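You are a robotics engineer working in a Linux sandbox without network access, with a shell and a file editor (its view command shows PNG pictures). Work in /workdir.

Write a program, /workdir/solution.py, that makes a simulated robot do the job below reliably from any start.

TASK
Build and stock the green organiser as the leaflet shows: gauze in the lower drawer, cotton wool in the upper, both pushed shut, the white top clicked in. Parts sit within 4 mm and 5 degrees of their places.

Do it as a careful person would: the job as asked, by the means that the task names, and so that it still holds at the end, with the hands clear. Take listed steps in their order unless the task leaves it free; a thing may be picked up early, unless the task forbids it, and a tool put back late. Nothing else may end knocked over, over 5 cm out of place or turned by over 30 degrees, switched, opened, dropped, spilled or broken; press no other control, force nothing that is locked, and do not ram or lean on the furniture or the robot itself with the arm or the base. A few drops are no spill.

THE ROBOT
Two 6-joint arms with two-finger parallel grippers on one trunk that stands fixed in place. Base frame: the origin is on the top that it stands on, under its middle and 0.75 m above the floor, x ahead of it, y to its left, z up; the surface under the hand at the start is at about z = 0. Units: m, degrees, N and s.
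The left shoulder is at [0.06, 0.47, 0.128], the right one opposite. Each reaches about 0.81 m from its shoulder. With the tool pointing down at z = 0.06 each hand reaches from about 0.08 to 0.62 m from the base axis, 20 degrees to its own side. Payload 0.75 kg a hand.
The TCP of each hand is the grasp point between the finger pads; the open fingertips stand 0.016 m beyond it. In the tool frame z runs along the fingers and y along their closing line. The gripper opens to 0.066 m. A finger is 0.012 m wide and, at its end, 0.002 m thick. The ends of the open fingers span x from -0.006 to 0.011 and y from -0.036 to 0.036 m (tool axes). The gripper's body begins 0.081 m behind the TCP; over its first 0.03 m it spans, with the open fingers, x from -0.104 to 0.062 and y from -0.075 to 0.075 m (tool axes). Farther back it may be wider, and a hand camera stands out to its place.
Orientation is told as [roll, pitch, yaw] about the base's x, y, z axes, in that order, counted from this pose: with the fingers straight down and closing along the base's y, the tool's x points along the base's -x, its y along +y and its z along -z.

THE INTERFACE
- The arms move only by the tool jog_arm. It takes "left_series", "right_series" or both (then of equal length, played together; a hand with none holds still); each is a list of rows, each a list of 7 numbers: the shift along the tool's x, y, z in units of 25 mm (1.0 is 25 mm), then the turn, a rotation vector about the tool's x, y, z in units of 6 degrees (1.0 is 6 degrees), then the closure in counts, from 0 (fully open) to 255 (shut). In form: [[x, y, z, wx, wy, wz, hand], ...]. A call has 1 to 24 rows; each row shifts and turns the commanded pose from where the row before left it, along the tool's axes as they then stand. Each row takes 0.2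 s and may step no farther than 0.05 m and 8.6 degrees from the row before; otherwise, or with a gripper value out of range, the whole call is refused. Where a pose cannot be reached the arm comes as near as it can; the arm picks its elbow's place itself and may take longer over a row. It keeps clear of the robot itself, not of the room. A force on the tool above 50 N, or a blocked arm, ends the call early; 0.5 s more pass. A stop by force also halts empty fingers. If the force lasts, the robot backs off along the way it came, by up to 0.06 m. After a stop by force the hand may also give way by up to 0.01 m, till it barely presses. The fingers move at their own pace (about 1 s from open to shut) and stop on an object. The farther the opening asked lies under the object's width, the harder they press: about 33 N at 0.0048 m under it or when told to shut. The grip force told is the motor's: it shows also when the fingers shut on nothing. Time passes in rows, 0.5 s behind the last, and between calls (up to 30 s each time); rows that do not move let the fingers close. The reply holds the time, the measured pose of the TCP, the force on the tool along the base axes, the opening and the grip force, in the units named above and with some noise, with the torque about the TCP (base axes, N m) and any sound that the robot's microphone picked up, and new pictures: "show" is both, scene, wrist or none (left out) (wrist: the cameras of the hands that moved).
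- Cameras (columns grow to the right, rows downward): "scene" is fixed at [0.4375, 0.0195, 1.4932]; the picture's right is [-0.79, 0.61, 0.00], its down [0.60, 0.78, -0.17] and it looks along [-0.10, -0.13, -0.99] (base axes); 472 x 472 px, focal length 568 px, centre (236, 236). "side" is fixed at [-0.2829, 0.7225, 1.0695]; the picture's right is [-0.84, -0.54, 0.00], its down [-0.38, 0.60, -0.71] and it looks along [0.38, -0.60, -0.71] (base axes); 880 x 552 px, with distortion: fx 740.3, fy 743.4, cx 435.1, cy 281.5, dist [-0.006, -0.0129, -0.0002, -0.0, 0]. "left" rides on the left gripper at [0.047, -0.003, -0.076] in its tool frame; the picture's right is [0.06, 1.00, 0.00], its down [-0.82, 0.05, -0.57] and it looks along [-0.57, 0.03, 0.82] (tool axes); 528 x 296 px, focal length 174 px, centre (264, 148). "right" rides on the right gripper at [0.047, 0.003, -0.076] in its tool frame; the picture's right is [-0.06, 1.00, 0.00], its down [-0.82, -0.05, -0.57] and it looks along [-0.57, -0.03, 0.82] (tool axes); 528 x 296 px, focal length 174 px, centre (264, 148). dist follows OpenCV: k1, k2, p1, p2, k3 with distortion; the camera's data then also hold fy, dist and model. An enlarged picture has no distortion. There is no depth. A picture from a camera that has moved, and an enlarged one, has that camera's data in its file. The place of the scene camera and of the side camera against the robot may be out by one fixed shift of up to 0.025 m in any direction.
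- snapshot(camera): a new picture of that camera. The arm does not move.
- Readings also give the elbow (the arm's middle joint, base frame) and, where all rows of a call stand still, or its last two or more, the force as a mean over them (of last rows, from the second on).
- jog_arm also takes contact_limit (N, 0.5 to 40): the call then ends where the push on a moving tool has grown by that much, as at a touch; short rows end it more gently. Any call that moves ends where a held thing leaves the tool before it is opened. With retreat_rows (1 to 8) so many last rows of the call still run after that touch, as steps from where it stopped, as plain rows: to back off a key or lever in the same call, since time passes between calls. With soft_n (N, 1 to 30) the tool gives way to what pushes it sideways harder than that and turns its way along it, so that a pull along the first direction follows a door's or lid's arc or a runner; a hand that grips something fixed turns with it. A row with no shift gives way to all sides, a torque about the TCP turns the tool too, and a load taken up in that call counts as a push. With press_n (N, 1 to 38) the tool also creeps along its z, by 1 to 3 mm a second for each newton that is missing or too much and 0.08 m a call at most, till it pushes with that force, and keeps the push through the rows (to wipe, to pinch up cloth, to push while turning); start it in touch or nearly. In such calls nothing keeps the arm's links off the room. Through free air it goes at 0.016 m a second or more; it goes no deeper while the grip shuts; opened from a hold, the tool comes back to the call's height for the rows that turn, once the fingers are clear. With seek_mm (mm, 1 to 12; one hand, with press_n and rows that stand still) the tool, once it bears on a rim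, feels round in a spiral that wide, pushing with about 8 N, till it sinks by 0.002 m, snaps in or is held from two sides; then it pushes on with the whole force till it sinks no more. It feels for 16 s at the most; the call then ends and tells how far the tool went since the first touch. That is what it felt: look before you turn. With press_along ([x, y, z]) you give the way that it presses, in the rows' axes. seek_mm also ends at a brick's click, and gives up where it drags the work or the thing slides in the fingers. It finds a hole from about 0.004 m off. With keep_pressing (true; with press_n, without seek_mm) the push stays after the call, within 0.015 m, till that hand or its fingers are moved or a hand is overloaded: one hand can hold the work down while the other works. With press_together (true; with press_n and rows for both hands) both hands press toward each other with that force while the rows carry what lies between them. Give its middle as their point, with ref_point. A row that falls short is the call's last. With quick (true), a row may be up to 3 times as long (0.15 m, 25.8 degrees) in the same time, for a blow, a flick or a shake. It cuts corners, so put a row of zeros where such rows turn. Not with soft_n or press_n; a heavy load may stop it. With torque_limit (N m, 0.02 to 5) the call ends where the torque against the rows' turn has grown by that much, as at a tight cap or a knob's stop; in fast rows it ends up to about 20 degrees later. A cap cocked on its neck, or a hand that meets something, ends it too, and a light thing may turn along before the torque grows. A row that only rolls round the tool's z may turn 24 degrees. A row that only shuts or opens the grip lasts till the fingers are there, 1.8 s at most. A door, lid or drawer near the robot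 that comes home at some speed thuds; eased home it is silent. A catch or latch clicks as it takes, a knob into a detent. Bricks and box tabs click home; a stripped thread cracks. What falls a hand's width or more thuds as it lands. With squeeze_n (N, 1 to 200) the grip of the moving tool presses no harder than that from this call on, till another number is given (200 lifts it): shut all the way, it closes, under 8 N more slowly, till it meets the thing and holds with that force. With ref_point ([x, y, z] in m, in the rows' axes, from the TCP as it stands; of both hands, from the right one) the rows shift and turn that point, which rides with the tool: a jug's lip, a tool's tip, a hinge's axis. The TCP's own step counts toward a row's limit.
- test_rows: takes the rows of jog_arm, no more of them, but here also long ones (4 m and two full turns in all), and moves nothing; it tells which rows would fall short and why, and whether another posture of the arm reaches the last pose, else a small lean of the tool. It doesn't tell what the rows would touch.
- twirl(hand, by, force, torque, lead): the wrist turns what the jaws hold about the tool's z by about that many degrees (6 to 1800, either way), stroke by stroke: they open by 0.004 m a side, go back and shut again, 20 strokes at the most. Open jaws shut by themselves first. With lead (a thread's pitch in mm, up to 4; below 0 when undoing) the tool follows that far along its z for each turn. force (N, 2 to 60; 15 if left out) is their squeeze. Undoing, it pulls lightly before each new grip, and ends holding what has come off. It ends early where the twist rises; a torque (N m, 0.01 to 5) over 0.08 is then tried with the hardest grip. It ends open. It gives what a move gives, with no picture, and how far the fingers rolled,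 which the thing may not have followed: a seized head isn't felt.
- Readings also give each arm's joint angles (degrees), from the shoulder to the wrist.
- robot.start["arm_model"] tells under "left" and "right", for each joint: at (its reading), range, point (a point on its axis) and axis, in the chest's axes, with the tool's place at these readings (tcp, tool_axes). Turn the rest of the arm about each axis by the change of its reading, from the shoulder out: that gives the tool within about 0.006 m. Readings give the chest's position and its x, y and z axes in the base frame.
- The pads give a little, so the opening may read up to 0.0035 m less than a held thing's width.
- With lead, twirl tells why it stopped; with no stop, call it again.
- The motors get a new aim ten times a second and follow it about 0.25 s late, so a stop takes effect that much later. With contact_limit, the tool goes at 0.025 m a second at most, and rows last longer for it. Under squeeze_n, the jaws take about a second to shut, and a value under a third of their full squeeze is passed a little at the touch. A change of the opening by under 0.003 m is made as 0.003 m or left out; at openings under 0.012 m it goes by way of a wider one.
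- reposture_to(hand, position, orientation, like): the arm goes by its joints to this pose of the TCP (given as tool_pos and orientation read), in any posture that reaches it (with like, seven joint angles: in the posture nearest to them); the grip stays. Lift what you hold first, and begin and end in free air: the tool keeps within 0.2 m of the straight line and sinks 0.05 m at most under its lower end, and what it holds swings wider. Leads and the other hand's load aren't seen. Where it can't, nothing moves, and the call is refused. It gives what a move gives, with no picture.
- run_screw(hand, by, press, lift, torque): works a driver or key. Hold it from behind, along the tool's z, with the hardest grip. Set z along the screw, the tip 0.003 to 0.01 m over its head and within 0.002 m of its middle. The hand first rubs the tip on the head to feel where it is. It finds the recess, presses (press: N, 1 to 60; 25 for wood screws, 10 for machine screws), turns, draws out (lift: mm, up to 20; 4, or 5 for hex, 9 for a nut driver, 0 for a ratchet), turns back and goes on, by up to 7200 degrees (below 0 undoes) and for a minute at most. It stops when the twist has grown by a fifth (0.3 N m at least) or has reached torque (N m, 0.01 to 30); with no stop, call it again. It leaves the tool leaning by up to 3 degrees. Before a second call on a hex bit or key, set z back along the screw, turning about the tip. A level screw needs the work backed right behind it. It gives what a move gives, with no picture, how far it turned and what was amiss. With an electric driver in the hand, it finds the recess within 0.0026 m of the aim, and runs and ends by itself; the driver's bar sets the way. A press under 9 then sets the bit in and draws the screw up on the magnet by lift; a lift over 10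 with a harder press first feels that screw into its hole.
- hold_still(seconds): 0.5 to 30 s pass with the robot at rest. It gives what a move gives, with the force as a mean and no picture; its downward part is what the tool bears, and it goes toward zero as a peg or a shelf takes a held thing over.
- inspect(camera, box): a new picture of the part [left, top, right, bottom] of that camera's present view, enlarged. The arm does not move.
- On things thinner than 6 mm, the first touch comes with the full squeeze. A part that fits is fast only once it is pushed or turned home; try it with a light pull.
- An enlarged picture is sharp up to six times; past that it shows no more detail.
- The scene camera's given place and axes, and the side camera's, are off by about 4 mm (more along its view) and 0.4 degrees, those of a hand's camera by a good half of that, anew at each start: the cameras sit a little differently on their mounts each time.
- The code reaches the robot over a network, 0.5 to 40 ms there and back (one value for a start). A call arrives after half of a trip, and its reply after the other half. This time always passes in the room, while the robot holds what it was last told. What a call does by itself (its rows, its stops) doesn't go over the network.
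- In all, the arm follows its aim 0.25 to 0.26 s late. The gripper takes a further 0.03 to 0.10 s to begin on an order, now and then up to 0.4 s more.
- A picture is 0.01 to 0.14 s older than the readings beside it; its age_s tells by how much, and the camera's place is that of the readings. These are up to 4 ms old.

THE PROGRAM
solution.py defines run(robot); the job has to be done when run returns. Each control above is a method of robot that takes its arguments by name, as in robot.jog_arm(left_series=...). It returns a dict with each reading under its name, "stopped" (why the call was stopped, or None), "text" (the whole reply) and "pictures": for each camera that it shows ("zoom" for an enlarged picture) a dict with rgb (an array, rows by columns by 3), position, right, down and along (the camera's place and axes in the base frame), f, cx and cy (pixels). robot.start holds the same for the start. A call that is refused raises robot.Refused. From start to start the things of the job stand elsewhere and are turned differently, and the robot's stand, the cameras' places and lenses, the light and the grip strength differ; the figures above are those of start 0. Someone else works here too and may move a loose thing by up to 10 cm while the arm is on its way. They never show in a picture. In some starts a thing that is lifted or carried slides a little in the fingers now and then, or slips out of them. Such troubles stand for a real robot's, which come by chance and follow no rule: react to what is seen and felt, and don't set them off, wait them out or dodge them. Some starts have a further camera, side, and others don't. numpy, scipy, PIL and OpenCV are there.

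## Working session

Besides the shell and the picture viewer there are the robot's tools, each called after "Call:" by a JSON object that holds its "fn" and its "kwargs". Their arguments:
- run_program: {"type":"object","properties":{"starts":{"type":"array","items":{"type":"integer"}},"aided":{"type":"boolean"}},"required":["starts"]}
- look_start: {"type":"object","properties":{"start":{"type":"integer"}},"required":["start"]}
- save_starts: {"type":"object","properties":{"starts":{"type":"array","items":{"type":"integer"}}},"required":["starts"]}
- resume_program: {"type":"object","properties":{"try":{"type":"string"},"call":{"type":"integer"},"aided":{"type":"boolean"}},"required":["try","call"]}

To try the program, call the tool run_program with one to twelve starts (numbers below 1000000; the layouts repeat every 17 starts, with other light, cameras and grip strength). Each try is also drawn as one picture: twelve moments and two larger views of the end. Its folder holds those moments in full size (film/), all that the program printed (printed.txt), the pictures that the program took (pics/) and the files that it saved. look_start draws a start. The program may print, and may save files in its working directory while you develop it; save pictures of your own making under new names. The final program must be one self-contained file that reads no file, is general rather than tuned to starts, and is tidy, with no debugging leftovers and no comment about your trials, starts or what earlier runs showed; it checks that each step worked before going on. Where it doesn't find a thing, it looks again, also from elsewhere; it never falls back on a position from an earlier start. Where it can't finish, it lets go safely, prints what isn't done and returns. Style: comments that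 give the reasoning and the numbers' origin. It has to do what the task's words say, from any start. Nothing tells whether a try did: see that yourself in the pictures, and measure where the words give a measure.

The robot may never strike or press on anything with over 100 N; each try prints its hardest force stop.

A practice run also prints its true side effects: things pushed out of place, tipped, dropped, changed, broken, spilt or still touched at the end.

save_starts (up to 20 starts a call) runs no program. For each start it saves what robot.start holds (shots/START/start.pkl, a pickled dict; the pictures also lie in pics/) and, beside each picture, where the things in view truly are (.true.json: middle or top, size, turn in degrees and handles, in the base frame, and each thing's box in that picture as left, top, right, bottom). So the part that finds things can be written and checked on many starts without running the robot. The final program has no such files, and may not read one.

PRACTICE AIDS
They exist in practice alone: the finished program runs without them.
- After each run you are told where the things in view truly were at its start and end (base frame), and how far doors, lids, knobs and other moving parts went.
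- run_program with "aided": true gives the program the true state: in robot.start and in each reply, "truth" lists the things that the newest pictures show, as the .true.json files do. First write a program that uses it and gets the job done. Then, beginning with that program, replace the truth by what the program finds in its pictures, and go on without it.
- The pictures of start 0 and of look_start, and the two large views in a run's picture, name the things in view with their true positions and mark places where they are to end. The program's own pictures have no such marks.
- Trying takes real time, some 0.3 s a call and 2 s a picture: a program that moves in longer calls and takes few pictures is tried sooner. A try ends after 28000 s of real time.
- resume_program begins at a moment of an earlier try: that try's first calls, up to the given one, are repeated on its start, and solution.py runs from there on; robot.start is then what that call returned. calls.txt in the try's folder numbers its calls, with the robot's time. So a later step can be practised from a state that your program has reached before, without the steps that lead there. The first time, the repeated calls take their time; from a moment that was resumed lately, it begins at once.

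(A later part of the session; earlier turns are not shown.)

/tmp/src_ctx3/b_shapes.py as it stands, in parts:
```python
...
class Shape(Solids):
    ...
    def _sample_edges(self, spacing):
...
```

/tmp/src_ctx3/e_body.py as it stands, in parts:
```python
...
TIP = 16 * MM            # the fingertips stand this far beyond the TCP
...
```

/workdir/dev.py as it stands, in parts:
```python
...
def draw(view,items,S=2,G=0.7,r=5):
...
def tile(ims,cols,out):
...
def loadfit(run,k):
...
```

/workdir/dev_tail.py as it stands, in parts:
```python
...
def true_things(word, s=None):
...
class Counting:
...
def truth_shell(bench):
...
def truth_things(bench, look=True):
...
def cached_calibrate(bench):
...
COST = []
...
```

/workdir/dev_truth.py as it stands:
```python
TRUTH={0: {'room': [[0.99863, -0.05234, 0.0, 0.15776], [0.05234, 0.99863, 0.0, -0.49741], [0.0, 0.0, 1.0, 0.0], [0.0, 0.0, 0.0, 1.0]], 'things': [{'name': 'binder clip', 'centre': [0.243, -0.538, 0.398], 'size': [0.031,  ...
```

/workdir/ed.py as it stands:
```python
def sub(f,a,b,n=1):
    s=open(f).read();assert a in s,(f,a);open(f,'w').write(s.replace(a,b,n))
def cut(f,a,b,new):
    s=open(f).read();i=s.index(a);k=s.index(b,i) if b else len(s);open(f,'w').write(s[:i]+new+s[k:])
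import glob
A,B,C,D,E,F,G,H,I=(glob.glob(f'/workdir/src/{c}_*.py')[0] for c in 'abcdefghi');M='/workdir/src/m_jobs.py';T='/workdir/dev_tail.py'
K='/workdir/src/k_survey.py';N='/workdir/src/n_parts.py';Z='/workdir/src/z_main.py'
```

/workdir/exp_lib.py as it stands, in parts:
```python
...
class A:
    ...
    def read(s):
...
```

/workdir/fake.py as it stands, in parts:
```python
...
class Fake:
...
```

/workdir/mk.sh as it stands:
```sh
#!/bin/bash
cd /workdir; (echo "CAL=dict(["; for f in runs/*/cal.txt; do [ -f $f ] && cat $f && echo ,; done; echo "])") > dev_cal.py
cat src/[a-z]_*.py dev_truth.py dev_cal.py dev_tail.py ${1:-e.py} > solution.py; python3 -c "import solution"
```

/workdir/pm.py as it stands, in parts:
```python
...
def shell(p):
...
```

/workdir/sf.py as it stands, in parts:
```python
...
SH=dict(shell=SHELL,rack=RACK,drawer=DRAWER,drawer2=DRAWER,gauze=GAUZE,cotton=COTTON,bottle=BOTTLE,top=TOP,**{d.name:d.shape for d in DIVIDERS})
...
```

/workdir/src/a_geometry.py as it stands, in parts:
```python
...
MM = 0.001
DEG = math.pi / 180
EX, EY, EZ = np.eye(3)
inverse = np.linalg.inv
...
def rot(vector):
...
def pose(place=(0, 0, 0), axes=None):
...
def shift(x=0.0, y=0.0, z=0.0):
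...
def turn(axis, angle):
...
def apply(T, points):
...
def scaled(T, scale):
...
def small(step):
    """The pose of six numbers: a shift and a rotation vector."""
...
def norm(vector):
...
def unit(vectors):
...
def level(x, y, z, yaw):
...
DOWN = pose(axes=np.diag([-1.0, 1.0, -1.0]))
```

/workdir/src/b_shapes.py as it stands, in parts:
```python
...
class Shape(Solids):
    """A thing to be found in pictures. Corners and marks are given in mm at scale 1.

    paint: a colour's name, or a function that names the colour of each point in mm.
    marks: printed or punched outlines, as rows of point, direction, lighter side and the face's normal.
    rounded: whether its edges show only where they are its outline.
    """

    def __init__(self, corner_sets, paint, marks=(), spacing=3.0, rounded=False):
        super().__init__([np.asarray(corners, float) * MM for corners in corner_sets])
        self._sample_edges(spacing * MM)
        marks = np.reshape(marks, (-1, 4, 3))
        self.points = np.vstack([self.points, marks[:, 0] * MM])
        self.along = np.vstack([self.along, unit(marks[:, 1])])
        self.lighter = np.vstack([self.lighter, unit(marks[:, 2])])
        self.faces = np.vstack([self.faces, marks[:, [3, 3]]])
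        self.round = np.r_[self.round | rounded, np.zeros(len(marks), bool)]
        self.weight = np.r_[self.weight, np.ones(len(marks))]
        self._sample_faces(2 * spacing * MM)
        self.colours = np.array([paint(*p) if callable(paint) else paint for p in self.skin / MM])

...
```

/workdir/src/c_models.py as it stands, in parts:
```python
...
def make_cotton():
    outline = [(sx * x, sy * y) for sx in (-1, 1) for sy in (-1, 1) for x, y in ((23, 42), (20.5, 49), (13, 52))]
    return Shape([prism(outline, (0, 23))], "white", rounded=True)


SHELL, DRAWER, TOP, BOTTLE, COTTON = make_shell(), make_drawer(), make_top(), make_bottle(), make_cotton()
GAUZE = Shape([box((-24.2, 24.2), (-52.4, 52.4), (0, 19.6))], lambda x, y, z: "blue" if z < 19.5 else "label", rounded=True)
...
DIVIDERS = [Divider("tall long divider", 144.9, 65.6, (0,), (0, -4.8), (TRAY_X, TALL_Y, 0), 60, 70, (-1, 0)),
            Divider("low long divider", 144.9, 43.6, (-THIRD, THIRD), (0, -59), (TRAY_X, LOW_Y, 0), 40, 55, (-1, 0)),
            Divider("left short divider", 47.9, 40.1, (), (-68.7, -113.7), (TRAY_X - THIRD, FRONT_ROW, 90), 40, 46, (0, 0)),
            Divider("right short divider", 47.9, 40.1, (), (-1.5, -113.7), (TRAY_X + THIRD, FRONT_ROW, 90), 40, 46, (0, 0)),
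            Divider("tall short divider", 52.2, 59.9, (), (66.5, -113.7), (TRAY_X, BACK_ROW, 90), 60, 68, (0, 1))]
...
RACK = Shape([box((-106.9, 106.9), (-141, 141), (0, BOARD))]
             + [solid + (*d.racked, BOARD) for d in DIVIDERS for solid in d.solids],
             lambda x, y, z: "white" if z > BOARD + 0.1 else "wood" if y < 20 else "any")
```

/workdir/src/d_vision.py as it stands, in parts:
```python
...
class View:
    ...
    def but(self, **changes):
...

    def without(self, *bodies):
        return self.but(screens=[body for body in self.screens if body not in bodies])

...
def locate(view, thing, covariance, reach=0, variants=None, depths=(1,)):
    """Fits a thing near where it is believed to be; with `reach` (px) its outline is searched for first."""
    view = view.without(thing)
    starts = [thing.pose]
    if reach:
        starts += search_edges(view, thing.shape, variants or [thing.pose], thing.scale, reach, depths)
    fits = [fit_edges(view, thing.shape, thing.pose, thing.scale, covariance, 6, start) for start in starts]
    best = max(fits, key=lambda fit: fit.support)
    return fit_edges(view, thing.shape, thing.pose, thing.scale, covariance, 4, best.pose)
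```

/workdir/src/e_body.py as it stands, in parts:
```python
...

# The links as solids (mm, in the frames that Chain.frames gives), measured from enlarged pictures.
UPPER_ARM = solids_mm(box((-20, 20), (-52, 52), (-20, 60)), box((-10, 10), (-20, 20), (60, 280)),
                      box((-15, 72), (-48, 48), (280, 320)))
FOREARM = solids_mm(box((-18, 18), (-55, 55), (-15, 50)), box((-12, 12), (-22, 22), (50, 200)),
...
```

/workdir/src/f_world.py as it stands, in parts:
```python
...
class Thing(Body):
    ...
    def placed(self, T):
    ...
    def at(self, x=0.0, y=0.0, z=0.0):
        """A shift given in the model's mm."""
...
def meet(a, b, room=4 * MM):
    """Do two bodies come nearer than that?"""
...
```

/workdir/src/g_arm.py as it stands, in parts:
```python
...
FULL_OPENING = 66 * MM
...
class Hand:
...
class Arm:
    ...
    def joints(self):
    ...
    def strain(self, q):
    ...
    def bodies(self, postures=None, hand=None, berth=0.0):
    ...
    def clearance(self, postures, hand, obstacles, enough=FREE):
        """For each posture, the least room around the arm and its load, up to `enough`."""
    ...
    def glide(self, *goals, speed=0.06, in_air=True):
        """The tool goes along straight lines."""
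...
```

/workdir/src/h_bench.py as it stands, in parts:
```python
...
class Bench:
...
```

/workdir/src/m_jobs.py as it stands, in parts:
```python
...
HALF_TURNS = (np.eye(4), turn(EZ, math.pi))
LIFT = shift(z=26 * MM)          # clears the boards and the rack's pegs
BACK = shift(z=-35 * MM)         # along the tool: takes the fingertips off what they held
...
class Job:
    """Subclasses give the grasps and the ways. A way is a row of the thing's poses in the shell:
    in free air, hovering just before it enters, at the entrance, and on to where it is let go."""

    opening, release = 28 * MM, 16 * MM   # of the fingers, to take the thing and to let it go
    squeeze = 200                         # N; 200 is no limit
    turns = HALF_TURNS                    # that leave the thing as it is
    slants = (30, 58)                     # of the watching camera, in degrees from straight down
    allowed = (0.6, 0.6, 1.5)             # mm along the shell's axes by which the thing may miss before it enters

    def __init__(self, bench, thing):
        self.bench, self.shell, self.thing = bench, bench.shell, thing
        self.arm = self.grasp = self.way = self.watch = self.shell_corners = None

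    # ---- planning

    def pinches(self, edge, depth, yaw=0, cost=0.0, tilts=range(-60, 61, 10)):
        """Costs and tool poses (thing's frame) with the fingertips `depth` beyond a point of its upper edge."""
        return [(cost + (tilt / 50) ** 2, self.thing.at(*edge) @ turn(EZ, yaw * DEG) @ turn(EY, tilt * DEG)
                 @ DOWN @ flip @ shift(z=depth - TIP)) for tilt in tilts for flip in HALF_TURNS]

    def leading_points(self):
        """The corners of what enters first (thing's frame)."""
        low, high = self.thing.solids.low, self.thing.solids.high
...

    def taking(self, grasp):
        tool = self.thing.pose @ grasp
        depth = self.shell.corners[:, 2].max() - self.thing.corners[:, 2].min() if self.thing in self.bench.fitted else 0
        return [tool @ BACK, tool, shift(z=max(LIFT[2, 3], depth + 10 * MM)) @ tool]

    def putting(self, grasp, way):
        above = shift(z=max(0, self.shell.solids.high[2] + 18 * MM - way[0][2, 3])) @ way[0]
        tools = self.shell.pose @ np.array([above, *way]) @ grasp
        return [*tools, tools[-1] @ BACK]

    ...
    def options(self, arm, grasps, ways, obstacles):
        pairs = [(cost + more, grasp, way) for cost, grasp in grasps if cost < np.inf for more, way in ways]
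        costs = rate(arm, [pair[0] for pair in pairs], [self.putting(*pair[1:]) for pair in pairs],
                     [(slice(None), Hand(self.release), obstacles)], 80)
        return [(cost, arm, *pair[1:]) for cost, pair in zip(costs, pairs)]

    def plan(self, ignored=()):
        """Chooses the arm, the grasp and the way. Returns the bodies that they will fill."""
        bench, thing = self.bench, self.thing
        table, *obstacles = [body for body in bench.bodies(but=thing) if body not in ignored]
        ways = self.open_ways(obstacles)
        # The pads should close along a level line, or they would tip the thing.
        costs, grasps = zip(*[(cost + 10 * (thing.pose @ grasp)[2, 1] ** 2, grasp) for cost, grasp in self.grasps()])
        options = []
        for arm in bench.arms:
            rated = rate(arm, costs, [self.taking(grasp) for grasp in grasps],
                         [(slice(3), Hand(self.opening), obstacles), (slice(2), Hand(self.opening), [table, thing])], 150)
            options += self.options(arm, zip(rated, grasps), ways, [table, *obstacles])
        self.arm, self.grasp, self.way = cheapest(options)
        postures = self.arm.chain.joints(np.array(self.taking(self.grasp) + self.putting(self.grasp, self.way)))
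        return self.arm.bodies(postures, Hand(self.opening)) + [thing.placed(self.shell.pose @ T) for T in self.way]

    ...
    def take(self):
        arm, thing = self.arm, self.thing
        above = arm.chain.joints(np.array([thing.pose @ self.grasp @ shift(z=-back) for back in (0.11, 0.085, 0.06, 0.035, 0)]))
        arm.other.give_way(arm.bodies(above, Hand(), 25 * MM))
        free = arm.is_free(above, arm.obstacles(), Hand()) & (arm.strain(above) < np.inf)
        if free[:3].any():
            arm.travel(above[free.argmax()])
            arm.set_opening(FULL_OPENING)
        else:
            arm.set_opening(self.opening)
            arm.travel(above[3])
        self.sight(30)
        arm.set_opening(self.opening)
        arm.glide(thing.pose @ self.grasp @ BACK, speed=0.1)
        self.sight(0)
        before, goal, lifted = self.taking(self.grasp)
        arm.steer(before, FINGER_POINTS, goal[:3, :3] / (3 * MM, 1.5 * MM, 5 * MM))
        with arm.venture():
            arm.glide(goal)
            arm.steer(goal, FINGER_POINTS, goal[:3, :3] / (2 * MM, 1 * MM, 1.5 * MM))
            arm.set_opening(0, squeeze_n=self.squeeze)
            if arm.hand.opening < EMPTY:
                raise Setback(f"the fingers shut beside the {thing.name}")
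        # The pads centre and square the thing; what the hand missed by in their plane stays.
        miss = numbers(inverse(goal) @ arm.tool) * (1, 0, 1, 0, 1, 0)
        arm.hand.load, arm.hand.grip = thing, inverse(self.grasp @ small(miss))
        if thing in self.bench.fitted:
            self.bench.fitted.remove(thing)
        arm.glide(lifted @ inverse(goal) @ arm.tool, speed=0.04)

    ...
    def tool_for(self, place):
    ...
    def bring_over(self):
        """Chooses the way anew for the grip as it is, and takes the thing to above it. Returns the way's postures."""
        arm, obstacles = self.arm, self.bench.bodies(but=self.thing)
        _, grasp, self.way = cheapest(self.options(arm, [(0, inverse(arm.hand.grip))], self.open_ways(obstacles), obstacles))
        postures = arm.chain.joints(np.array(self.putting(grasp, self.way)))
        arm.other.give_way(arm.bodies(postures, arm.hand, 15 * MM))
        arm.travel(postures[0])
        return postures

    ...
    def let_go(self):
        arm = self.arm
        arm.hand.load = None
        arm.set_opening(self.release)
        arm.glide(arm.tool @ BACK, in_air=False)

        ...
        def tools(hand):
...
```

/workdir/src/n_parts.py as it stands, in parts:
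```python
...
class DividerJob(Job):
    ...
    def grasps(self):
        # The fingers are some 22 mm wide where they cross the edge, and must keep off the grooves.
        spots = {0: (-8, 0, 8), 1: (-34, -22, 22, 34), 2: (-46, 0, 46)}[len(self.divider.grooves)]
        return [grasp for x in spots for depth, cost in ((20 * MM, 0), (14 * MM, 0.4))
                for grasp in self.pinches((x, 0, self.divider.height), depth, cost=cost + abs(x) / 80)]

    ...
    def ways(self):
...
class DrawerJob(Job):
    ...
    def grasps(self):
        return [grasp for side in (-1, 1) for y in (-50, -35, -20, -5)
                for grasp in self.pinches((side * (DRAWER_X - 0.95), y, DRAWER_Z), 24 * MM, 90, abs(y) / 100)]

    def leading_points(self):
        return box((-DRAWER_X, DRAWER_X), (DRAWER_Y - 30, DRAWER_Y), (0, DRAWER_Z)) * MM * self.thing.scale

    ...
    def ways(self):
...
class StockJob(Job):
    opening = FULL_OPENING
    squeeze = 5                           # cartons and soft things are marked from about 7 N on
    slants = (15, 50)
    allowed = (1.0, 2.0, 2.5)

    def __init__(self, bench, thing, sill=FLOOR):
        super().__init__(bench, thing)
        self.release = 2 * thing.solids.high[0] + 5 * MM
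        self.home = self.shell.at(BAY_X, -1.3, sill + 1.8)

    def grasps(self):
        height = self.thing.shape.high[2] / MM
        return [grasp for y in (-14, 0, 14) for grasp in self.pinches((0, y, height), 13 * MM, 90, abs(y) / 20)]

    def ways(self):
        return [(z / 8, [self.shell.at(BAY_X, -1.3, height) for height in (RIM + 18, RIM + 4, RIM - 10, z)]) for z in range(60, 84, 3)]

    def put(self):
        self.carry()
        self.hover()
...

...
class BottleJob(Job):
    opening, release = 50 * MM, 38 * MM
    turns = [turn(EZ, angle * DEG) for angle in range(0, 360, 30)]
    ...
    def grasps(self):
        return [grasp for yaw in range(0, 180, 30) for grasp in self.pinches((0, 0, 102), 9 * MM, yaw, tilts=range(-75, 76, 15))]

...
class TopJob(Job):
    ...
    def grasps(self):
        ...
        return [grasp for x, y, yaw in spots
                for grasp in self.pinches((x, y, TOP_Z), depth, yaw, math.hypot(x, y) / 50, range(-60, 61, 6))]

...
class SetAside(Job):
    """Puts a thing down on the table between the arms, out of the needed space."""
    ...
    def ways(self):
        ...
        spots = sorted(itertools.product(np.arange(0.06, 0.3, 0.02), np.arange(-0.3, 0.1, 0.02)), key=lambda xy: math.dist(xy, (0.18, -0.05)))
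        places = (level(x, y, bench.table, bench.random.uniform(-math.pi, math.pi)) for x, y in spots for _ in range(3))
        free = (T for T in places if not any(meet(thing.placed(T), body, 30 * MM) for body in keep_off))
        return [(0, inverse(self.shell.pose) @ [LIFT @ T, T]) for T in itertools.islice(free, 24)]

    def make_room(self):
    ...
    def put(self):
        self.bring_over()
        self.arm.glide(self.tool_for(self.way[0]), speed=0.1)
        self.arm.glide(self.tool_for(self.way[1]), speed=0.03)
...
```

```bash
cd /workdir && cat > /tmp/q.py <<'EOF'
__name__='x';exec(open('sf.py').read())
ims=[]
for run,k in (('016_start12',4),('016_start13',4),('016_start12',5),('016_start13',5),('015_start12',19),('015_start13',19)):
    V,name,T,s,cov,a,kw,res=loadfit(run,k);ims.append(draw(V[0],[(SH[name],res,s)],1.3,1.0))
tile(ims,2,'v/a.png')
EOF
python3 /tmp/q.py; grep -h 'cotton\|gauze\|drawer board' all_truth.txt | head -12
```

```text
    drawer board [0.316, 0.181, 0.004] [0.237, 0.323, 0.009] -90.0 0 [0.0, 0.009]
    folded cotton wool [0.453, 0.277, 0.021] [0.049, 0.108, 0.025] 165.0 0 [0.009, 0.033]
    gauze pack [0.463, 0.121, 0.019] [0.05, 0.108, 0.02] -155.0 0 [0.009, 0.029]
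    folded cotton wool [0.446, 0.326, 0.017] [0.049, 0.108, 0.025] 2.0 7 [-0.002, 0.037]
    gauze pack [0.514, 0.144, 0.017] [0.05, 0.107, 0.02] -59.0 0 [0.007, 0.027]
    folded cotton wool [0.43, 0.263, 0.02] [0.049, 0.109, 0.025] 44.0 0 [0.007, 0.032]
    gauze pack [0.522, 0.142, 0.018] [0.05, 0.108, 0.02] 58.0 0 [0.007, 0.028]
    drawer board [0.375, 0.241, 0.003] [0.254, 0.33, 0.009] -87.0 0 [-0.001, 0.008]
    folded cotton wool [0.498, 0.308, 0.022] [0.055, 0.12, 0.027] 82.0 0 [0.008, 0.035]
    gauze pack [0.501, 0.169, 0.02] [0.056, 0.119, 0.023] 59.0 0 [0.008, 0.031]
    drawer board [0.385, 0.218, 0.003] [0.218, 0.317, 0.009] -93.0 0 [-0.001, 0.008]
    folded cotton wool [0.338, 0.153, 0.02] [0.049, 0.109, 0.025] 163.0 0 [0.008, 0.033]
```

View /workdir/v/a.png

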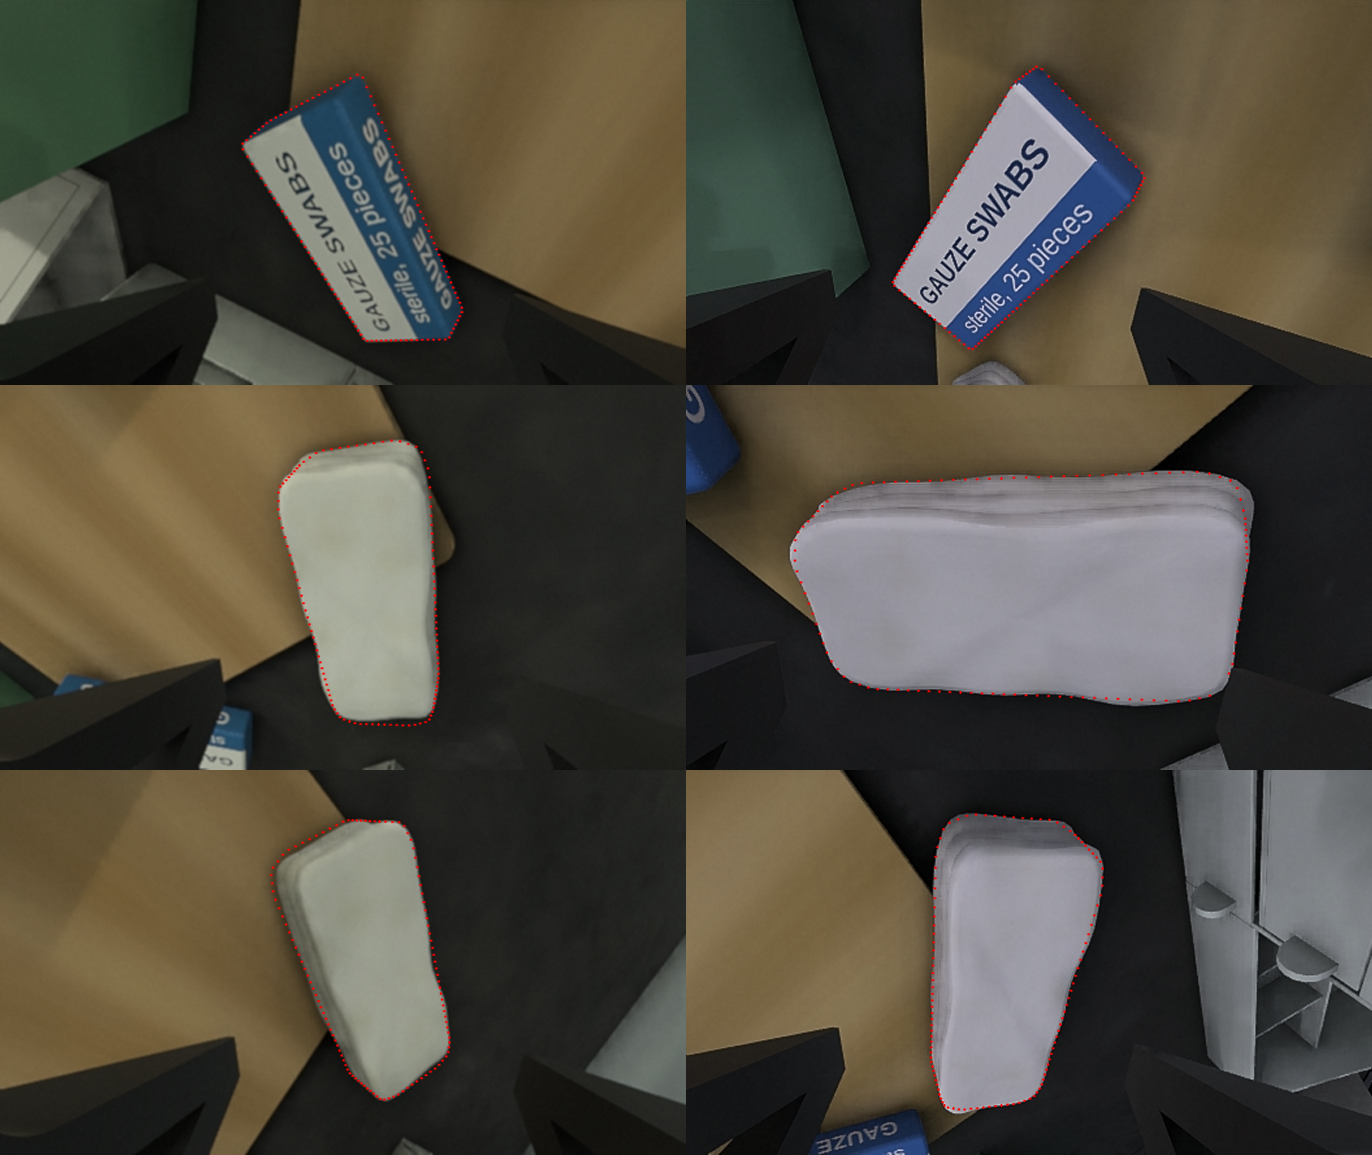

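```bash
cd /workdir && cat > /tmp/p.py <<'EOF'
import sys;sys.path.insert(0,'/workdir')
from ed import *
sub(B,'spacing=3.0, rounded=False):','spacing=3.0, rounded=False, roughness=0.0):')
sub(B,'''its outline.
''','''its outline.
    roughness: by how many mm the real outline strays from the model's.
''')
sub(B,'''        self._sample_edges(spacing * MM)
''','''        self.roughness = roughness * MM
        self._sample_edges(spacing * MM)
''')
sub(C,'"white", rounded=True)','"white", rounded=True, roughness=1.2)')
sub(D,'''    def without(self''','''    def shrunk(self, factor):
        rgb = cv2.resize(self.rgb, None, fx=1 / factor, fy=1 / factor, interpolation=cv2.INTER_AREA)
        return self.but(rgb=rgb, smooth=cv2.GaussianBlur(rgb, (0, 0), 0.6), size=np.array(rgb.shape[1::-1]),
                        f=self.f / factor, centre=(self.centre + 0.5) / factor - 0.5)

    def without(self''')
sub(D,'''    starts = [thing.pose]
''','''    stray = thing.shape.roughness * view.f / norm(thing.centre - view.camera[:3, 3])
    if stray > 1:
        view, reach = view.shrunk(stray), round(reach / stray)
    starts = [thing.pose]
''')
EOF
python3 /tmp/p.py; ./mk.sh; cat > /tmp/q.py <<'EOF'
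import os,sys,pickle;os.environ['WHY']='1';sys.path.insert(0,'/workdir')
from fake import *
for n in (12,13):
    S.START=n;b=S.Bench(S.Counting(Fake(n)));S.truth_shell(b);T=S.truth_things(b,False)
    S.FAKE=False;S.cached_calibrate(b);S.FAKE=True
    g=T['gauze'];print(g.centre,g.pose[:3,2]);g.pose=pickle.load(open(f'/workdir/runs/016_start{n}/f004.pkl','rb'))[-1];print(g.centre*1e3,g.pose[:3,2],S.true_things('gauze'))
    try: S.StockJob(b,g).plan()
    except S.Setback as e: print(e)
EOF
timeout -s INT 100 python3 /tmp/q.py | cut -c1-220 | head -50
```

```text
[   0s c0] shell err [-3.22 -0.71 -0.8   0.    0.    0.87] 1.0191651803672217 1.0166666666666666
[   0s c0] left [-0.88  0.88 -0.71  4.67  1.65  1.93] [-1.14 -1.89  1.65 -0.01 -0.1   0.04]
[   0s c0] right [ 2.75  0.76 -0.74 -5.54 -1.05  0.51] [ 0.71 -1.76 -2.89 -0.16 -0.06 -0.03]
[0.53 0.1  0.02] [0. 0. 1.]
[525.89  99.38  10.94] [ 0.16 -0.03  0.99] [{'name': 'gauze pack', 'centre': [0.525, 0.095, 0.016], 'size': [0.05, 0.107, 0.02], 'yaw': 127.0, 'tilt': 8, 'foot_top_z': [-0.002, 0.035]}]
[   0s c0] rate: left reach per pose [0 6 6] all 0 of 78 good 0 best inf
[   0s c0] rate: right reach per pose [14  8  8] all 8 of 78 good 0 best inf
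[   0s c0]    z [ 0.5   0.49 -0.72] [('shell', [-14.0, -15.0, -8.0]), ('fix0', [14.0, 7.0])]
[   0s c0]    z [ 0.6   0.55 -0.59] [('shell', [-15.0, -14.0, -20.0]), ('fix0', [3.0, -18.0])]
[   0s c0]    z [ 0.6   0.55 -0.59] [('shell', [-15.0, -15.0, -15.0]), ('fix0', [14.0, 8.0])]
[   0s c0]    z [ 0.6   0.55 -0.59] [('shell', [-15.0, -16.0, -9.0]), ('fix0', [14.0, 5.0])]
no arm can get there
[   0s c0] shell err [-1.7   1.49 -0.44  0.    0.    0.55] 1.0737439095244674 1.0666666666666667
[   0s c0] left [ 0.11 -0.05  0.14  0.87  0.19  3.78] [ 2.03  1.1   1.3   0.1  -0.25 -0.05]
[   0s c0] right [ 1.01  0.18 -0.1  -1.84 -1.42 -1.22] [-2.99 -0.56 -0.1  -0.24 -0.14 -0.11]
[0.39 0.19 0.01] [0. 0. 1.]
[390.86 188.05  12.14] [0.01 0.   1.  ] [{'name': 'gauze pack', 'centre': [0.39, 0.186, 0.014], 'size': [0.052, 0.113, 0.021], 'yaw': 66.0, 'tilt': 0, 'foot_top_z': [0.003, 0.024]}]
[   0s c0] rate: left reach per pose [64 68 66] all 64 of 78 good 38 best 0.5139722558347143
[   0s c0]    z [ 0.15 -0.07 -0.99] [('fix1', [14.0, 14.0, 14.0]), ('gauze', [14.0, 7.0])]
[   1s c0] rate: left reach per pose [408 408 456 472 490 423] all 408 of 608 good 88 best 11.007153182209551
[   1s c0]    z [ 0.17  0.04 -0.98] [('shell', [14.0, 14.0, 14.0, 8.0, 1.0, 14.0])]
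[   1s c0] rate: right reach per pose [0 0 0] all 0 of 78 good 0 best inf
[   1s c0] plan StockJob gauze left cost [11.01] at [ 0.    0.52 23.86] z [-0.   -0.17 -0.98] x [-0.    0.98 -0.17] end [-74.84  -1.31  69.46] 0.4s
```

```bash
cd /workdir && cat > /tmp/p.py <<'EOF'
import sys;sys.path.insert(0,'/workdir')
from ed import *
sub(E,'''

# The links as solids''','''
    def eased(self, T):
        """The pose, leaned about the TCP by up to 8 degrees if that is needed to keep the elbow bent."""
        wrist = T[:3, 3] - self.hand * T[:3, 2] - self.shoulder
        excess = norm(wrist) - 0.975 * (self.upper + self.fore)
        if excess < 0:
            return T
        axis = np.cross(T[:3, 2], unit(wrist))
        return pose(T[:3, 3], rot(unit(axis) * min(excess / self.hand / norm(axis), 8 * DEG)) @ T[:3, :3])


# The links as solids''')
sub(M,'''        return [tool @ BACK, tool, shift(z=max(LIFT[2, 3], depth + 10 * MM)) @ tool]''','''        return [arm.chain.eased(tool @ BACK), tool, arm.chain.eased(shift(z=max(LIFT[2, 3], depth + 10 * MM)) @ tool)]''')
sub(M,'def taking(self, grasp)','def taking(self, arm, grasp)')
sub(M,'def putting(self, grasp, way)','def putting(self, arm, grasp, way)')
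sub(M,'return [*tools, tools[-1] @ BACK]','return [*map(arm.chain.eased, tools[:2]), *tools[2:], arm.chain.eased(tools[-1] @ BACK)]')
sub(M,'self.putting(*pair[1:])','self.putting(arm, *pair[1:])')
sub(M,'[self.taking(grasp) for','[self.taking(arm, grasp) for')
sub(M,'self.taking(self.grasp) + self.putting(self.grasp, self.way)','self.taking(self.arm, self.grasp) + self.putting(self.arm, self.grasp, self.way)')
sub(M,'= self.taking(self.grasp)','= self.taking(arm, self.grasp)')
sub(M,'self.putting(grasp, self.way)','self.putting(arm, grasp, self.way)')
sub(M,'self.arm.glide(self.tool_for(self.way[0]), speed=0.1)','self.arm.glide(self.arm.chain.eased(self.tool_for(self.way[0])), speed=0.1)')
sub(N,'self.arm.glide(self.tool_for(self.way[0]), speed=0.1)','self.arm.glide(self.arm.chain.eased(self.tool_for(self.way[0])), speed=0.1)')
sub(M,'arm.glide(arm.tool @ BACK,','arm.glide(arm.chain.eased(arm.tool @ BACK),')
sub(M,'arm.glide(thing.pose @ self.grasp @ BACK, speed=0.1)','arm.glide(self.taking(arm, self.grasp)[0], speed=0.1)')
sub(M,'''        above = arm.chain.joints(np.array([thing.pose @ self.grasp @ shift(z=-back) for back in (0.11, 0.085, 0.06, 0.035, 0)]))''','''        above = [arm.chain.eased(thing.pose @ self.grasp @ shift(z=-back)) for back in (0.11, 0.085, 0.06, 0.035, 0)]
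        above = arm.chain.joints(np.array(above))''')
sub(M,'yaw=0, cost=0.0, tilts=range(-60, 61, 10)):','yaw=0, cost=0.0, tilts=range(-60, 61, 10), leans=(0,)):')
cut(M,'        """Costs and tool poses (thing','    def leading_points','''        """Costs and tool poses (thing's frame) with the fingertips `depth` beyond a point of its upper edge.
        A tilt keeps the pads flat on the thing; a lean does not."""
        return [(cost + (tilt / 50) ** 2 + (lean / 7) ** 2, self.thing.at(*edge) @ turn(EZ, yaw * DEG) @ turn(EX, lean * DEG)
                 @ turn(EY, tilt * DEG) @ DOWN @ flip @ shift(z=depth - TIP)) for tilt in tilts for lean in leans for flip in HALF_TURNS]

''')
sub(N,'''        return [grasp for y in (-14, 0, 14) for grasp in self.pinches((0, y, height), 13 * MM, 90, abs(y) / 20)]''','''        return [grasp for y in (-20, -10, 0, 10, 20)
                for grasp in self.pinches((0, y, 0.42 * height), 0, 90, abs(y) / 20, leans=(-12, -6, 0, 6, 12))]''')
EOF
python3 /tmp/p.py; ./mk.sh; cat > plans.py <<'EOF'
"""planning only: plans.py layouts (env J = job name filter)"""
import os,sys;sys.path.insert(0,'/workdir')
from fake import *
if not os.environ.get('WHY'): S.say=lambda *a:None
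for n in map(int,sys.argv[1:]):
    S.START=n;b=S.Bench(S.Counting(Fake(n)));S.truth_shell(b);T=S.truth_things(b,False);t0=time.time()
    D=sorted([T['drawer'],T['drawer2']],key=lambda t:S.norm(t.centre-S.apply(b.shell.pose,(-.07,-.16,0))))
    out=[]
    for j in [S.DividerJob(b,T[d.name],d) for d in S.DIVIDERS]+[S.DrawerJob(b,D[0]),S.StockJob(b,T['gauze']),S.DrawerJob(b,D[1],S.RAIL),S.StockJob(b,T['cotton'],S.RAIL),S.BottleJob(b,T['bottle']),S.TopJob(b,T['top'])]:
        nm=''.join(w[0] for w in j.thing.name.split()) if ' ' in j.thing.name else j.thing.name[:3]
        if os.environ.get('J',nm)==nm:
            for tag,f in (('',lambda:j.plan()),('*',lambda:j.plan([t for t in b.loose if t is not j.thing and t.shape in S.HANDLING])),('>',lambda:(k:=S.SetAside(j,[]),k.plan(),setattr(j,'arm',k.arm)))):
                try: f();out.append(f'{nm}{tag}:{j.arm.name[0]}{S.COST[0]:.1f}');break
                except S.Setback: pass
            else: out.append(nm+':NONE')
        j.thing.pose=b.shell.pose@j.home;b.fitted.append(j.thing)
    print(n,' '.join(out),f'{time.time()-t0:.0f}s',flush=True)
EOF
(timeout -s INT 500 python3 plans.py 0 1 2 3 4 5 6 7 8 > /tmp/a.txt 2>&1 & timeout -s INT 500 python3 plans.py 9 10 11 12 13 14 15 16 > /tmp/b.txt 2>&1; wait); tail -n 12 /tmp/a.txt /tmp/b.txt | cut -c1-200
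```

```text
==> /tmp/a.txt <==
0 tld:r0.5 lld:r0.8 lsd:r0.9 rsd:r1.1 tsd:r1.4 dra*:l0.5 gau:l11.5 dra*:l1.0 cot:l10.8 bot:r0.1 top:r4.5 16s
1 tld:r0.8 lld:r0.7 lsd:r0.8 rsd:r1.0 tsd:r1.4 dra:l0.5 gau:l11.2 dra:l0.9 cot:l10.6 bot:r1.0 top:r5.0 17s
2 tld:r0.7 lld:r0.9 lsd:r0.8 rsd:r1.0 tsd:r1.6 dra:r0.5 gau:l12.4 dra:l0.9 cot:l12.0 bot:NONE top:r2.0 14s
3 tld:r0.7 lld:r0.6 lsd:r0.5 rsd:r0.6 tsd:r1.6 dra:r0.5 gau:l11.6 dra:l0.7 cot:l10.6 bot:r0.5 top:r6.1 14s
4 tld:r0.5 lld:r0.8 lsd:r0.8 rsd:r1.0 tsd:r1.5 dra:r0.5 gau:l10.8 dra:l0.9 cot:l10.1 bot:r0.5 top:r2.4 17s
5 tld:r1.0 lld:r0.9 lsd:r0.9 rsd:r0.9 tsd:r1.6 dra:r0.5 gau:l10.9 dra:l0.9 cot:l10.4 bot:r3.3 top:r4.9 14s
6 tld:r1.9 lld:r0.6 lsd:r0.8 rsd:r0.6 tsd:r1.6 dra*:l0.5 gau:l11.4 dra:l0.8 cot:l10.0 bot:r0.6 top:r4.3 18s
7 tld>:r2.0 lld:r1.1 lsd:r0.8 rsd:r0.9 tsd:r1.6 dra*:l0.5 gau:l11.0 dra:l0.8 cot:l10.5 bot:r0.5 top:NONE 23s
8 tld:r0.6 lld:r0.7 lsd:r0.8 rsd:r0.9 tsd:r1.2 dra:l0.5 gau:l11.2 dra:l0.9 cot:l10.8 bot:r0.1 top:r5.5 13s

==> /tmp/b.txt <==
9 tld:r1.3 lld:r1.0 lsd:r0.9 rsd:r1.4 tsd:r2.0 dra:l0.5 gau:l12.1 dra:l0.8 cot:l11.3 bot>:l1.0 top:r6.5 16s
10 tld:r0.5 lld:r0.9 lsd:r0.8 rsd:r1.1 tsd:r1.7 dra:r0.6 gau:l10.9 dra:l1.0 cot:l10.6 bot:r0.5 top:r3.8 16s
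11 tld:r0.5 lld:r0.6 lsd:r0.5 rsd:r0.8 tsd:r1.5 dra:l0.6 gau:l12.0 dra:l0.7 cot:l11.2 bot:r0.5 top:r4.5 16s
12 tld:r1.5 lld:r0.9 lsd:r0.8 rsd:r1.0 tsd:r1.4 dra*:l0.5 gau:l13.8 dra*:l1.0 cot:l11.8 bot:r0.9 top:r1.6 15s
13 tld:r0.9 lld:r0.8 lsd:r0.7 rsd:r0.8 tsd:r1.5 dra:l0.8 gau:l11.0 dra:l0.8 cot:l10.7 bot:r0.5 top:r3.4 17s
14 tld:r0.5 lld:r0.8 lsd:r0.9 rsd:r1.1 tsd:r1.4 dra:r0.5 gau:l14.9 dra:l0.9 cot:l12.6 bot:r0.1 top:r1.8 14s
15 tld:r0.5 lld:r0.5 lsd:r1.4 rsd:r1.0 tsd:r1.4 dra:r0.5 gau:l18.3 dra:l0.7 cot:l11.3 bot:r0.2 top:r2.9 20s
16 tld:r2.4 lld:r0.7 lsd:r0.5 rsd:r0.8 tsd:r1.8 dra:l0.5 gau:l14.3 dra:l0.6 cot:l11.0 bot:r0.7 top:NONE 27s
```

```bash
cd /workdir && for a in "bot 2" "tld 7" "top 7" "top 16" "top 0" "top 3" "top 8"; do set -- $a; echo "== $a"; WHY=1 J=$1 timeout -s INT 100 python3 plans.py $2 | grep -v 'all 0 of' | sed 's/\[ *[0-9]*s c0\]//; s/  */ /g' | awk '!s[$0]++' | cut -c1-170 | head -9; done; python3 - <<'EOF'
exec(open('dev_truth.py').read())
for n in range(17):
    T={t['name']:t for t in TRUTH[n]['things']};t=T['organiser top'];s=T['green organiser shell']
    print(n,t['centre'],t['yaw'],t['tilt'],'shell',s['centre'][:2],s['yaw'])
EOF
```

```text
== bot 2
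 rate: right reach per pose [ 9 10 14] all 9 of 132 good 0 best inf
 z [-0.25 -0.08 -0.97] [('fix9', [-13.0, -13.0, -14.0]), ('fix0', [14.0, 7.0])]
 z [-0.11 -0.54 -0.84] [('fix5', [-15.0, -28.0, -28.0]), ('fix0', [14.0, -6.0])]
 z [-0. -0.88 -0.48] [('fix5', [-7.0, -7.0, -7.0]), ('fix0', [4.0, -13.0])]
 z [-0.26 -0.86 -0.43] [('fix5', [-7.0, -15.0, -7.0]), ('fix0', [-6.0, -22.0])]
 z [ 0.03 -1. 0. ] [('fix5', [-11.0, -9.0, -7.0]), ('fix0', [-59.0, -59.0])]
2 bot:NONE 0s
== tld 7
 rate: right reach per pose [208 208 208] all 208 of 208 good 15 best 1.9235710701348592
 z [-0.01 -0.77 -0.64] [('fix4', [10.0, 9.0, 10.0]), ('tall long divider', [10.0, 10.0])]
 rate: right reach per pose [15 15 15 15 15 15 15 15] all 15 of 30 good 0 best inf
 z [ 0.07 0.76 -0.64] [('fix4', [-14.0, -14.0, -18.0, -17.0, -17.0, -17.0, -17.0, -23.0])]
 z [ 0.06 0.64 -0.77] [('fix4', [-11.0, -11.0, -14.0, -14.0, -15.0, -15.0, -16.0, -17.0])]
 z [ 0.06 0.64 -0.77] [('fix4', [-10.0, -10.0, -14.0, -14.0, -15.0, -15.0, -16.0, -18.0])]
 z [ 0.06 0.64 -0.77] [('fix4', [-10.0, -10.0, -13.0, -13.0, -14.0, -14.0, -14.0, -16.0])]
 z [ 0.08 0.86 -0.5 ] [('fix4', [-16.0, -16.0, -24.0, -24.0, -24.0, -24.0, -22.0, -23.0])]
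 rate: right reach per pose [237 251 245 243] all 207 of 360 good 84 best 1.969638489968618
== top 7
 rate: right reach per pose [527 521 529] all 504 of 714 good 0 best inf
 z [ 0. 0. -1.] [('fix4', [-22.0, -24.0, -23.0]), ('top', [14.0, 4.0])]
 z [ 0. 0. -1.] [('fix4', [-24.0, -25.0, -24.0]), ('top', [14.0, 4.0])]
 z [ 0.09 -0.66 -0.74] [('fix4', [-22.0, -23.0, -20.0]), ('top', [12.0, 2.0])]
 z [-0.58 -0.08 -0.81] [('fix9', [-26.0, -25.0, -26.0]), ('top', [14.0, 2.0])]
7 top:NONE 3s
== top 16
 rate: right reach per pose [675 683 686] all 672 of 714 good 0 best inf
 z [ 0. 0. -1.] [('fix4', [-16.0, -23.0, -19.0]), ('top', [14.0, 4.0])]
 z [ 0. 0. -1.] [('fix4', [-24.0, -23.0, -24.0]), ('top', [14.0, 4.0])]
 z [-0.29 0.6 -0.74] [('fix9', [-25.0, -25.0, -26.0]), ('top', [13.0, 3.0])]
 z [ 0.33 -0.67 -0.67] [('fix4', [-22.0, -25.0, -23.0]), ('top', [13.0, -6.0])]
16 top:NONE 4s
== top 0
 rate: right reach per pose [536 527 537] all 513 of 714 good 16 best 3.3241272645708637
 z [-0.08 -0.74 -0.67] [('fix4', [14.0, 11.0, 11.0]), ('top', [13.0, 2.0])]
 rate: right reach per pose [16 16 16 16 16] all 16 of 32 good 16 best 4.469306234596399
 z [ 0.74 0.1 -0.67] [('shell', [14.0, 14.0, 8.0, 3.0, 14.0])]
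 plan TopJob top right cost [4.47] at [-41.91 26.76 20.62] z [-0. -0.74 -0.67] x [-0. -0.67 0.74] end [-74.35 0. 94.6 ] 1.0s
0 top:r4.5 1s
== top 3
 rate: right reach per pose [664 680 682] all 660 of 714 good 23 best 3.9950416803058113
 z [ 0.53 -0.26 -0.81] [('fix4', [14.0, 13.0, 14.0]), ('top', [13.0, 2.0])]
 rate: right reach per pose [21 21 8 12 23] all 8 of 46 good 6 best 6.068293887539456
 z [-0.03 0.81 -0.59] [('shell', [14.0, 14.0, 10.0, 3.0, 14.0])]
 plan TopJob top right cost [6.07] at [ 3.78 80.81 21.33] z [-0.81 0. -0.59] x [ 0.59 0. -0.81] end [-74.35 0. 94.6 ] 1.1s
3 top:r6.1 1s
== top 8
 rate: right reach per pose [578 569 586] all 559 of 714 good 17 best 4.340436178340067
 z [ 0.49 -0.1 -0.87] [('fix4', [14.0, 11.0, 14.0]), ('top', [14.0, 2.0])]
 rate: right reach per pose [17 17 17 17 17] all 17 of 34 good 16 best 5.524460567524269
 z [ 0.41 -0. -0.91] [('shell', [14.0, 14.0, 8.0, 3.0, 14.0])]
 plan TopJob top right cost [5.52] at [ 41.73 -55.24 22. ] z [ 0. 0.41 -0.91] x [-0. -0.91 -0.41] end [-74.35 0. 94.6 ] 1.0s
8 top:r5.5 1s
0 [0.434, -0.492, 0.016] -6.0 6 shell [0.368, -0.09] -82.0
1 [0.434, -0.397, 0.015] -160.0 0 shell [0.387, -0.067] -89.0
2 [0.072, -0.267, 0.006] -15.0 0 shell [0.427, -0.088] -81.0
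3 [0.482, -0.418, 0.017] 154.0 0 shell [0.419, -0.051] -88.0
4 [0.438, -0.367, 0.015] 78.0 0 shell [0.36, -0.057] -86.0
5 [0.539, -0.392, 0.008] 16.0 0 shell [0.432, -0.032] -77.0
6 [0.488, -0.375, 0.009] 171.0 0 shell [0.402, -0.008] -85.0
7 [0.464, -0.438, 0.013] -172.0 0 shell [0.41, -0.037] -95.0
8 [0.413, -0.475, 0.007] -101.0 8 shell [0.397, -0.074] -90.0
9 [0.417, -0.479, 0.017] -12.0 0 shell [0.398, -0.109] -99.0
10 [0.488, -0.397, 0.014] 15.0 0 shell [0.372, -0.062] -88.0
11 [0.449, -0.407, 0.018] 31.0 0 shell [0.402, -0.09] -93.0
12 [0.054, -0.22, 0.006] 174.0 0 shell [0.408, -0.106] -104.0
13 [0.491, -0.359, 0.011] -179.0 0 shell [0.408, -0.037] -76.0
14 [0.425, -0.45, 0.017] -30.0 0 shell [0.381, -0.144] -92.0
15 [0.508, -0.366, 0.013] 14.0 0 shell [0.386, -0.1] -85.0
16 [0.44, -0.489, 0.013] 26.0 0 shell [0.396, -0.084] -94.0
```

```bash
cd /workdir && cat > /tmp/q.py <<'EOF'
import os,sys,pickle;sys.path.insert(0,'/workdir')
from fake import *
S.say=lambda *a:0
for n in (7,16):
  S.START=n;b=S.Bench(S.Counting(Fake(n)));S.truth_shell(b);T=S.truth_things(b,False)
  d=S.DIVIDERS[0];j=S.DividerJob(b,T[d.name],d);arm=b.arms[1];obs=b.bodies(but=j.thing);way=np.array(j.ways()[0][1]);R=S.inverse(b.fixtures[-1].pose)
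  print('room',b.fixtures[-1].pose[:3,3],'thing',S.apply(R,j.thing.centre)*1e3,'shoulder',S.apply(R,arm.chain.shoulder)*1e3,'home',S.apply(R@b.shell.pose,j.home[:3,3])*1e3)
  for x in(-58,-46,-34):
    row=[]
    for tilt in range(10,61,5):
        best=[]
        for _,g in j.pinches((x,0,d.height),.014,tilts=[-tilt]):
            q=arm.chain.joints(np.array(j.taking(arm,g)));a=arm.clearance(q,S.Hand(.028),obs).min() if np.isfinite(arm.strain(q)).all() else -.099
            p=[]
            for sym in j.turns:
                q=arm.chain.joints(np.array(j.putting(arm,g,way@sym)));p.append(arm.clearance(q,S.Hand(.016),obs).min() if np.isfinite(arm.strain(q)).all() else -.099)
            best.append((a,*p))
        row.append('%d:%d/%d/%d'%(tilt,*(np.max(best,0)*1e3)))
    print(x,' '.join(row))
EOF
timeout -s INT 100 python3 /tmp/q.py | cut -c1-220 | head -50
```

```text
room [ 0.2  -0.43 -0.  ] thing [169.23  84.08  42.98] shoulder [-136.73  -36.23  132.  ] home [242.04 335.8    2.3 ]
-58 10:-10/-99/-4 15:-8/-99/-11 20:-4/-99/-12 25:-1/-99/-14 30:1/-99/-15 35:6/-99/-21 40:10/-99/-19 45:10/-99/-23 50:8/-99/-23 55:6/-99/-23 60:0/-99/-23
-46 10:-12/-99/0 15:-9/-99/-7 20:-7/-99/-12 25:-3/-99/-13 30:-1/-99/-15 35:3/-99/-16 40:7/-99/-22 45:9/-99/-22 50:7/-99/-23 55:3/-99/-22 60:0/-99/-23
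-34 10:-13/-99/0 15:-12/-99/-2 20:-9/-99/-9 25:-6/-99/-12 30:-2/-99/-14 35:0/-99/-16 40:4/-99/-18 45:8/-99/-23 50:9/-99/-22 55:5/-99/-22 60:1/-99/-23
room [ 0.17 -0.45 -0.01] thing [161.02  82.26  46.92] shoulder [-108.    -19.55  133.9 ] home [234.12 326.54   2.51]
-58 10:-3/-99/-1 15:0/-99/-2 20:2/-99/-5 25:4/-99/-9 30:4/-99/-13 35:4/-99/-15 40:5/-99/-16 45:7/-99/-18 50:12/-99/-23 55:10/-99/-23 60:5/-99/-22
-46 10:-5/-99/0 15:-2/-99/-2 20:0/-99/-3 25:3/-99/-6 30:3/-99/-10 35:3/-99/-14 40:4/-99/-16 45:5/-99/-16 50:7/-99/-18 55:10/-99/-22 60:6/-99/-20
-34 10:-4/10/0 15:-6/-99/-1 20:-2/-99/-2 25:0/-99/-4 30:3/-99/-7 35:3/-99/-11 40:3/-99/-16 45:4/-99/-16 50:6/-99/-18 55:3/-99/-19 60:-1/-99/-21
```

```bash
cd /workdir && cat > /tmp/p.py <<'EOF'
import sys;sys.path.insert(0,'/workdir')
from ed import *
sub(M,'''    def leading_points(self):''','''    def settled(self, grasp):
        """A thin wall turns till it lies flat between the pads."""
        closing = grasp[:3, 1]
        return pose(grasp[:3, 3], rot(np.cross(closing, closing.round())) @ grasp[:3, :3]) if self.thin else grasp

    def leading_points(self):''')
sub(M,'    turns = HALF_TURNS ','    thin = True                           # whether it is held by a thin wall\n    turns = HALF_TURNS ')
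sub(M,'self.putting(arm, *pair[1:]) for pair in pairs','self.putting(arm, self.settled(grasp), way) for _, grasp, way in pairs')
sub(M,'self.putting(self.arm, self.grasp, self.way)','self.putting(self.arm, self.settled(self.grasp), self.way)')
sub(M,'inverse(self.grasp @ small(miss))','inverse(self.settled(self.grasp) @ small(miss))')
sub(N,'''cost=cost + abs(x) / 80)]''','''0, cost + abs(x) / 80, range(-48, 49, 6), (-8, -4, 0, 4, 8))]''')
sub(N,'''90, abs(y) / 100)]''','''90, abs(y) / 100, leans=(-12, -6, 0, 6, 12))]''')
sub(N,'''range(-60, 61, 6))]''','''range(-60, 61, 6), range(-21, 22, 7))]''')
sub(N,'''    opening = FULL_OPENING
''','''    opening, thin = FULL_OPENING, False
''')
sub(N,'opening, release = 50 * MM, 38 * MM','opening, release, thin = 54 * MM, 46 * MM, False')
sub(N,'''        return [grasp for yaw in range(0, 180, 30) for grasp in self.pinches((0, 0, 102), 9 * MM, yaw, tilts=range(-75, 76, 15))]''',
'''        """By the cap; a lying bottle also by its body, though only to stand it up."""
        if self.thing.pose[2, 2] > 0.7:
            return [grasp for yaw in range(0, 180, 30) for grasp in self.pinches((0, 0, 102), 9 * MM, yaw, 0, range(-75, 76, 15))]
        return [(cost / 4, grasp) for yaw in range(0, 360, 10) for z in (40, 60)
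                for cost, grasp in self.pinches((0, 0, z), 7 * MM, yaw, 0, range(40, 141, 10))]''')
sub(N,'''        places = (level(x, y, bench.table, bench.random.uniform(-math.pi, math.pi)) for x, y in spots for _ in range(3))
        free = (T for T in places if not any(meet(thing.placed(T), body, 30 * MM) for body in keep_off))
        return [(0, inverse(self.shell.pose) @ [LIFT @ T, T]) for T in itertools.islice(free, 24)]
''','''        ways = []
        for cost, rest in enumerate(RESTS[thing.shape]):
            places = (level(x, y, bench.table, bench.random.uniform(-math.pi, math.pi)) @ scaled(rest, thing.scale)
                      for x, y in spots for _ in range(3))
            free = (T for T in places if not any(meet(thing.placed(T), body, 30 * MM) for body in keep_off))
            ways += [(4 * cost, inverse(self.shell.pose) @ [LIFT @ T, T]) for T in itertools.islice(free, 24)]
        return ways
''')
open(C,'a').write('''
# How each thing may rest on the table, the right way up first.
RESTS = {shape: [np.eye(4)] for shape in (SHELL, RACK, DRAWER, GAUZE, COTTON, TOP, BOTTLE)}
RESTS[BOTTLE].append(shift(-50 * MM, 0, 17.1 * MM) @ turn(EY, math.pi / 2))
''')
EOF
python3 /tmp/p.py; ./mk.sh; (timeout -s INT 500 python3 plans.py 2 7 8  > /tmp/a.txt 2>&1 & timeout -s INT 500 python3 plans.py 16 9 3 > /tmp/b.txt 2>&1; wait); tail -n 12 /tmp/a.txt /tmp/b.txt | cut -c1-200
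```

```text
==> /tmp/a.txt <==
2 tld:r0.7 lld:r0.8 lsd:r0.8 rsd:r0.9 tsd:r1.6 dra:r0.5 gau:l12.4 dra:l0.9 cot:l12.0 bot:NONE top:r2.0 27s
7 tld:r3.3 lld:r1.0 lsd:r0.8 rsd:r0.8 tsd:r1.4 dra*:l0.5 gau:l11.0 dra:l0.8 cot:l10.5 bot:r0.5 top:NONE 57s
8 tld:r0.5 lld:r0.7 lsd:r0.8 rsd:r0.9 tsd:r1.1 dra:l0.5 gau:l11.2 dra:l0.9 cot:l10.8 bot:r0.2 top:r5.5 21s

==> /tmp/b.txt <==
16 tld:r2.4 lld:r0.7 lsd:r0.5 rsd:r0.7 tsd:r1.8 dra:l0.5 gau:l14.3 dra:l0.6 cot:l11.0 bot:r0.7 top:r8.8 38s
9 tld:r1.1 lld:r0.9 lsd:r0.9 rsd:r1.2 tsd:r2.0 dra:l0.5 gau:l12.1 dra:l0.8 cot:l11.3 bot>:l0.9 top:r6.5 30s
3 tld:r0.6 lld:r0.5 lsd:r0.5 rsd:r0.6 tsd:r1.6 dra:r0.5 gau:l11.6 dra:l0.7 cot:l10.6 bot:r0.4 top:r6.1 28s
```

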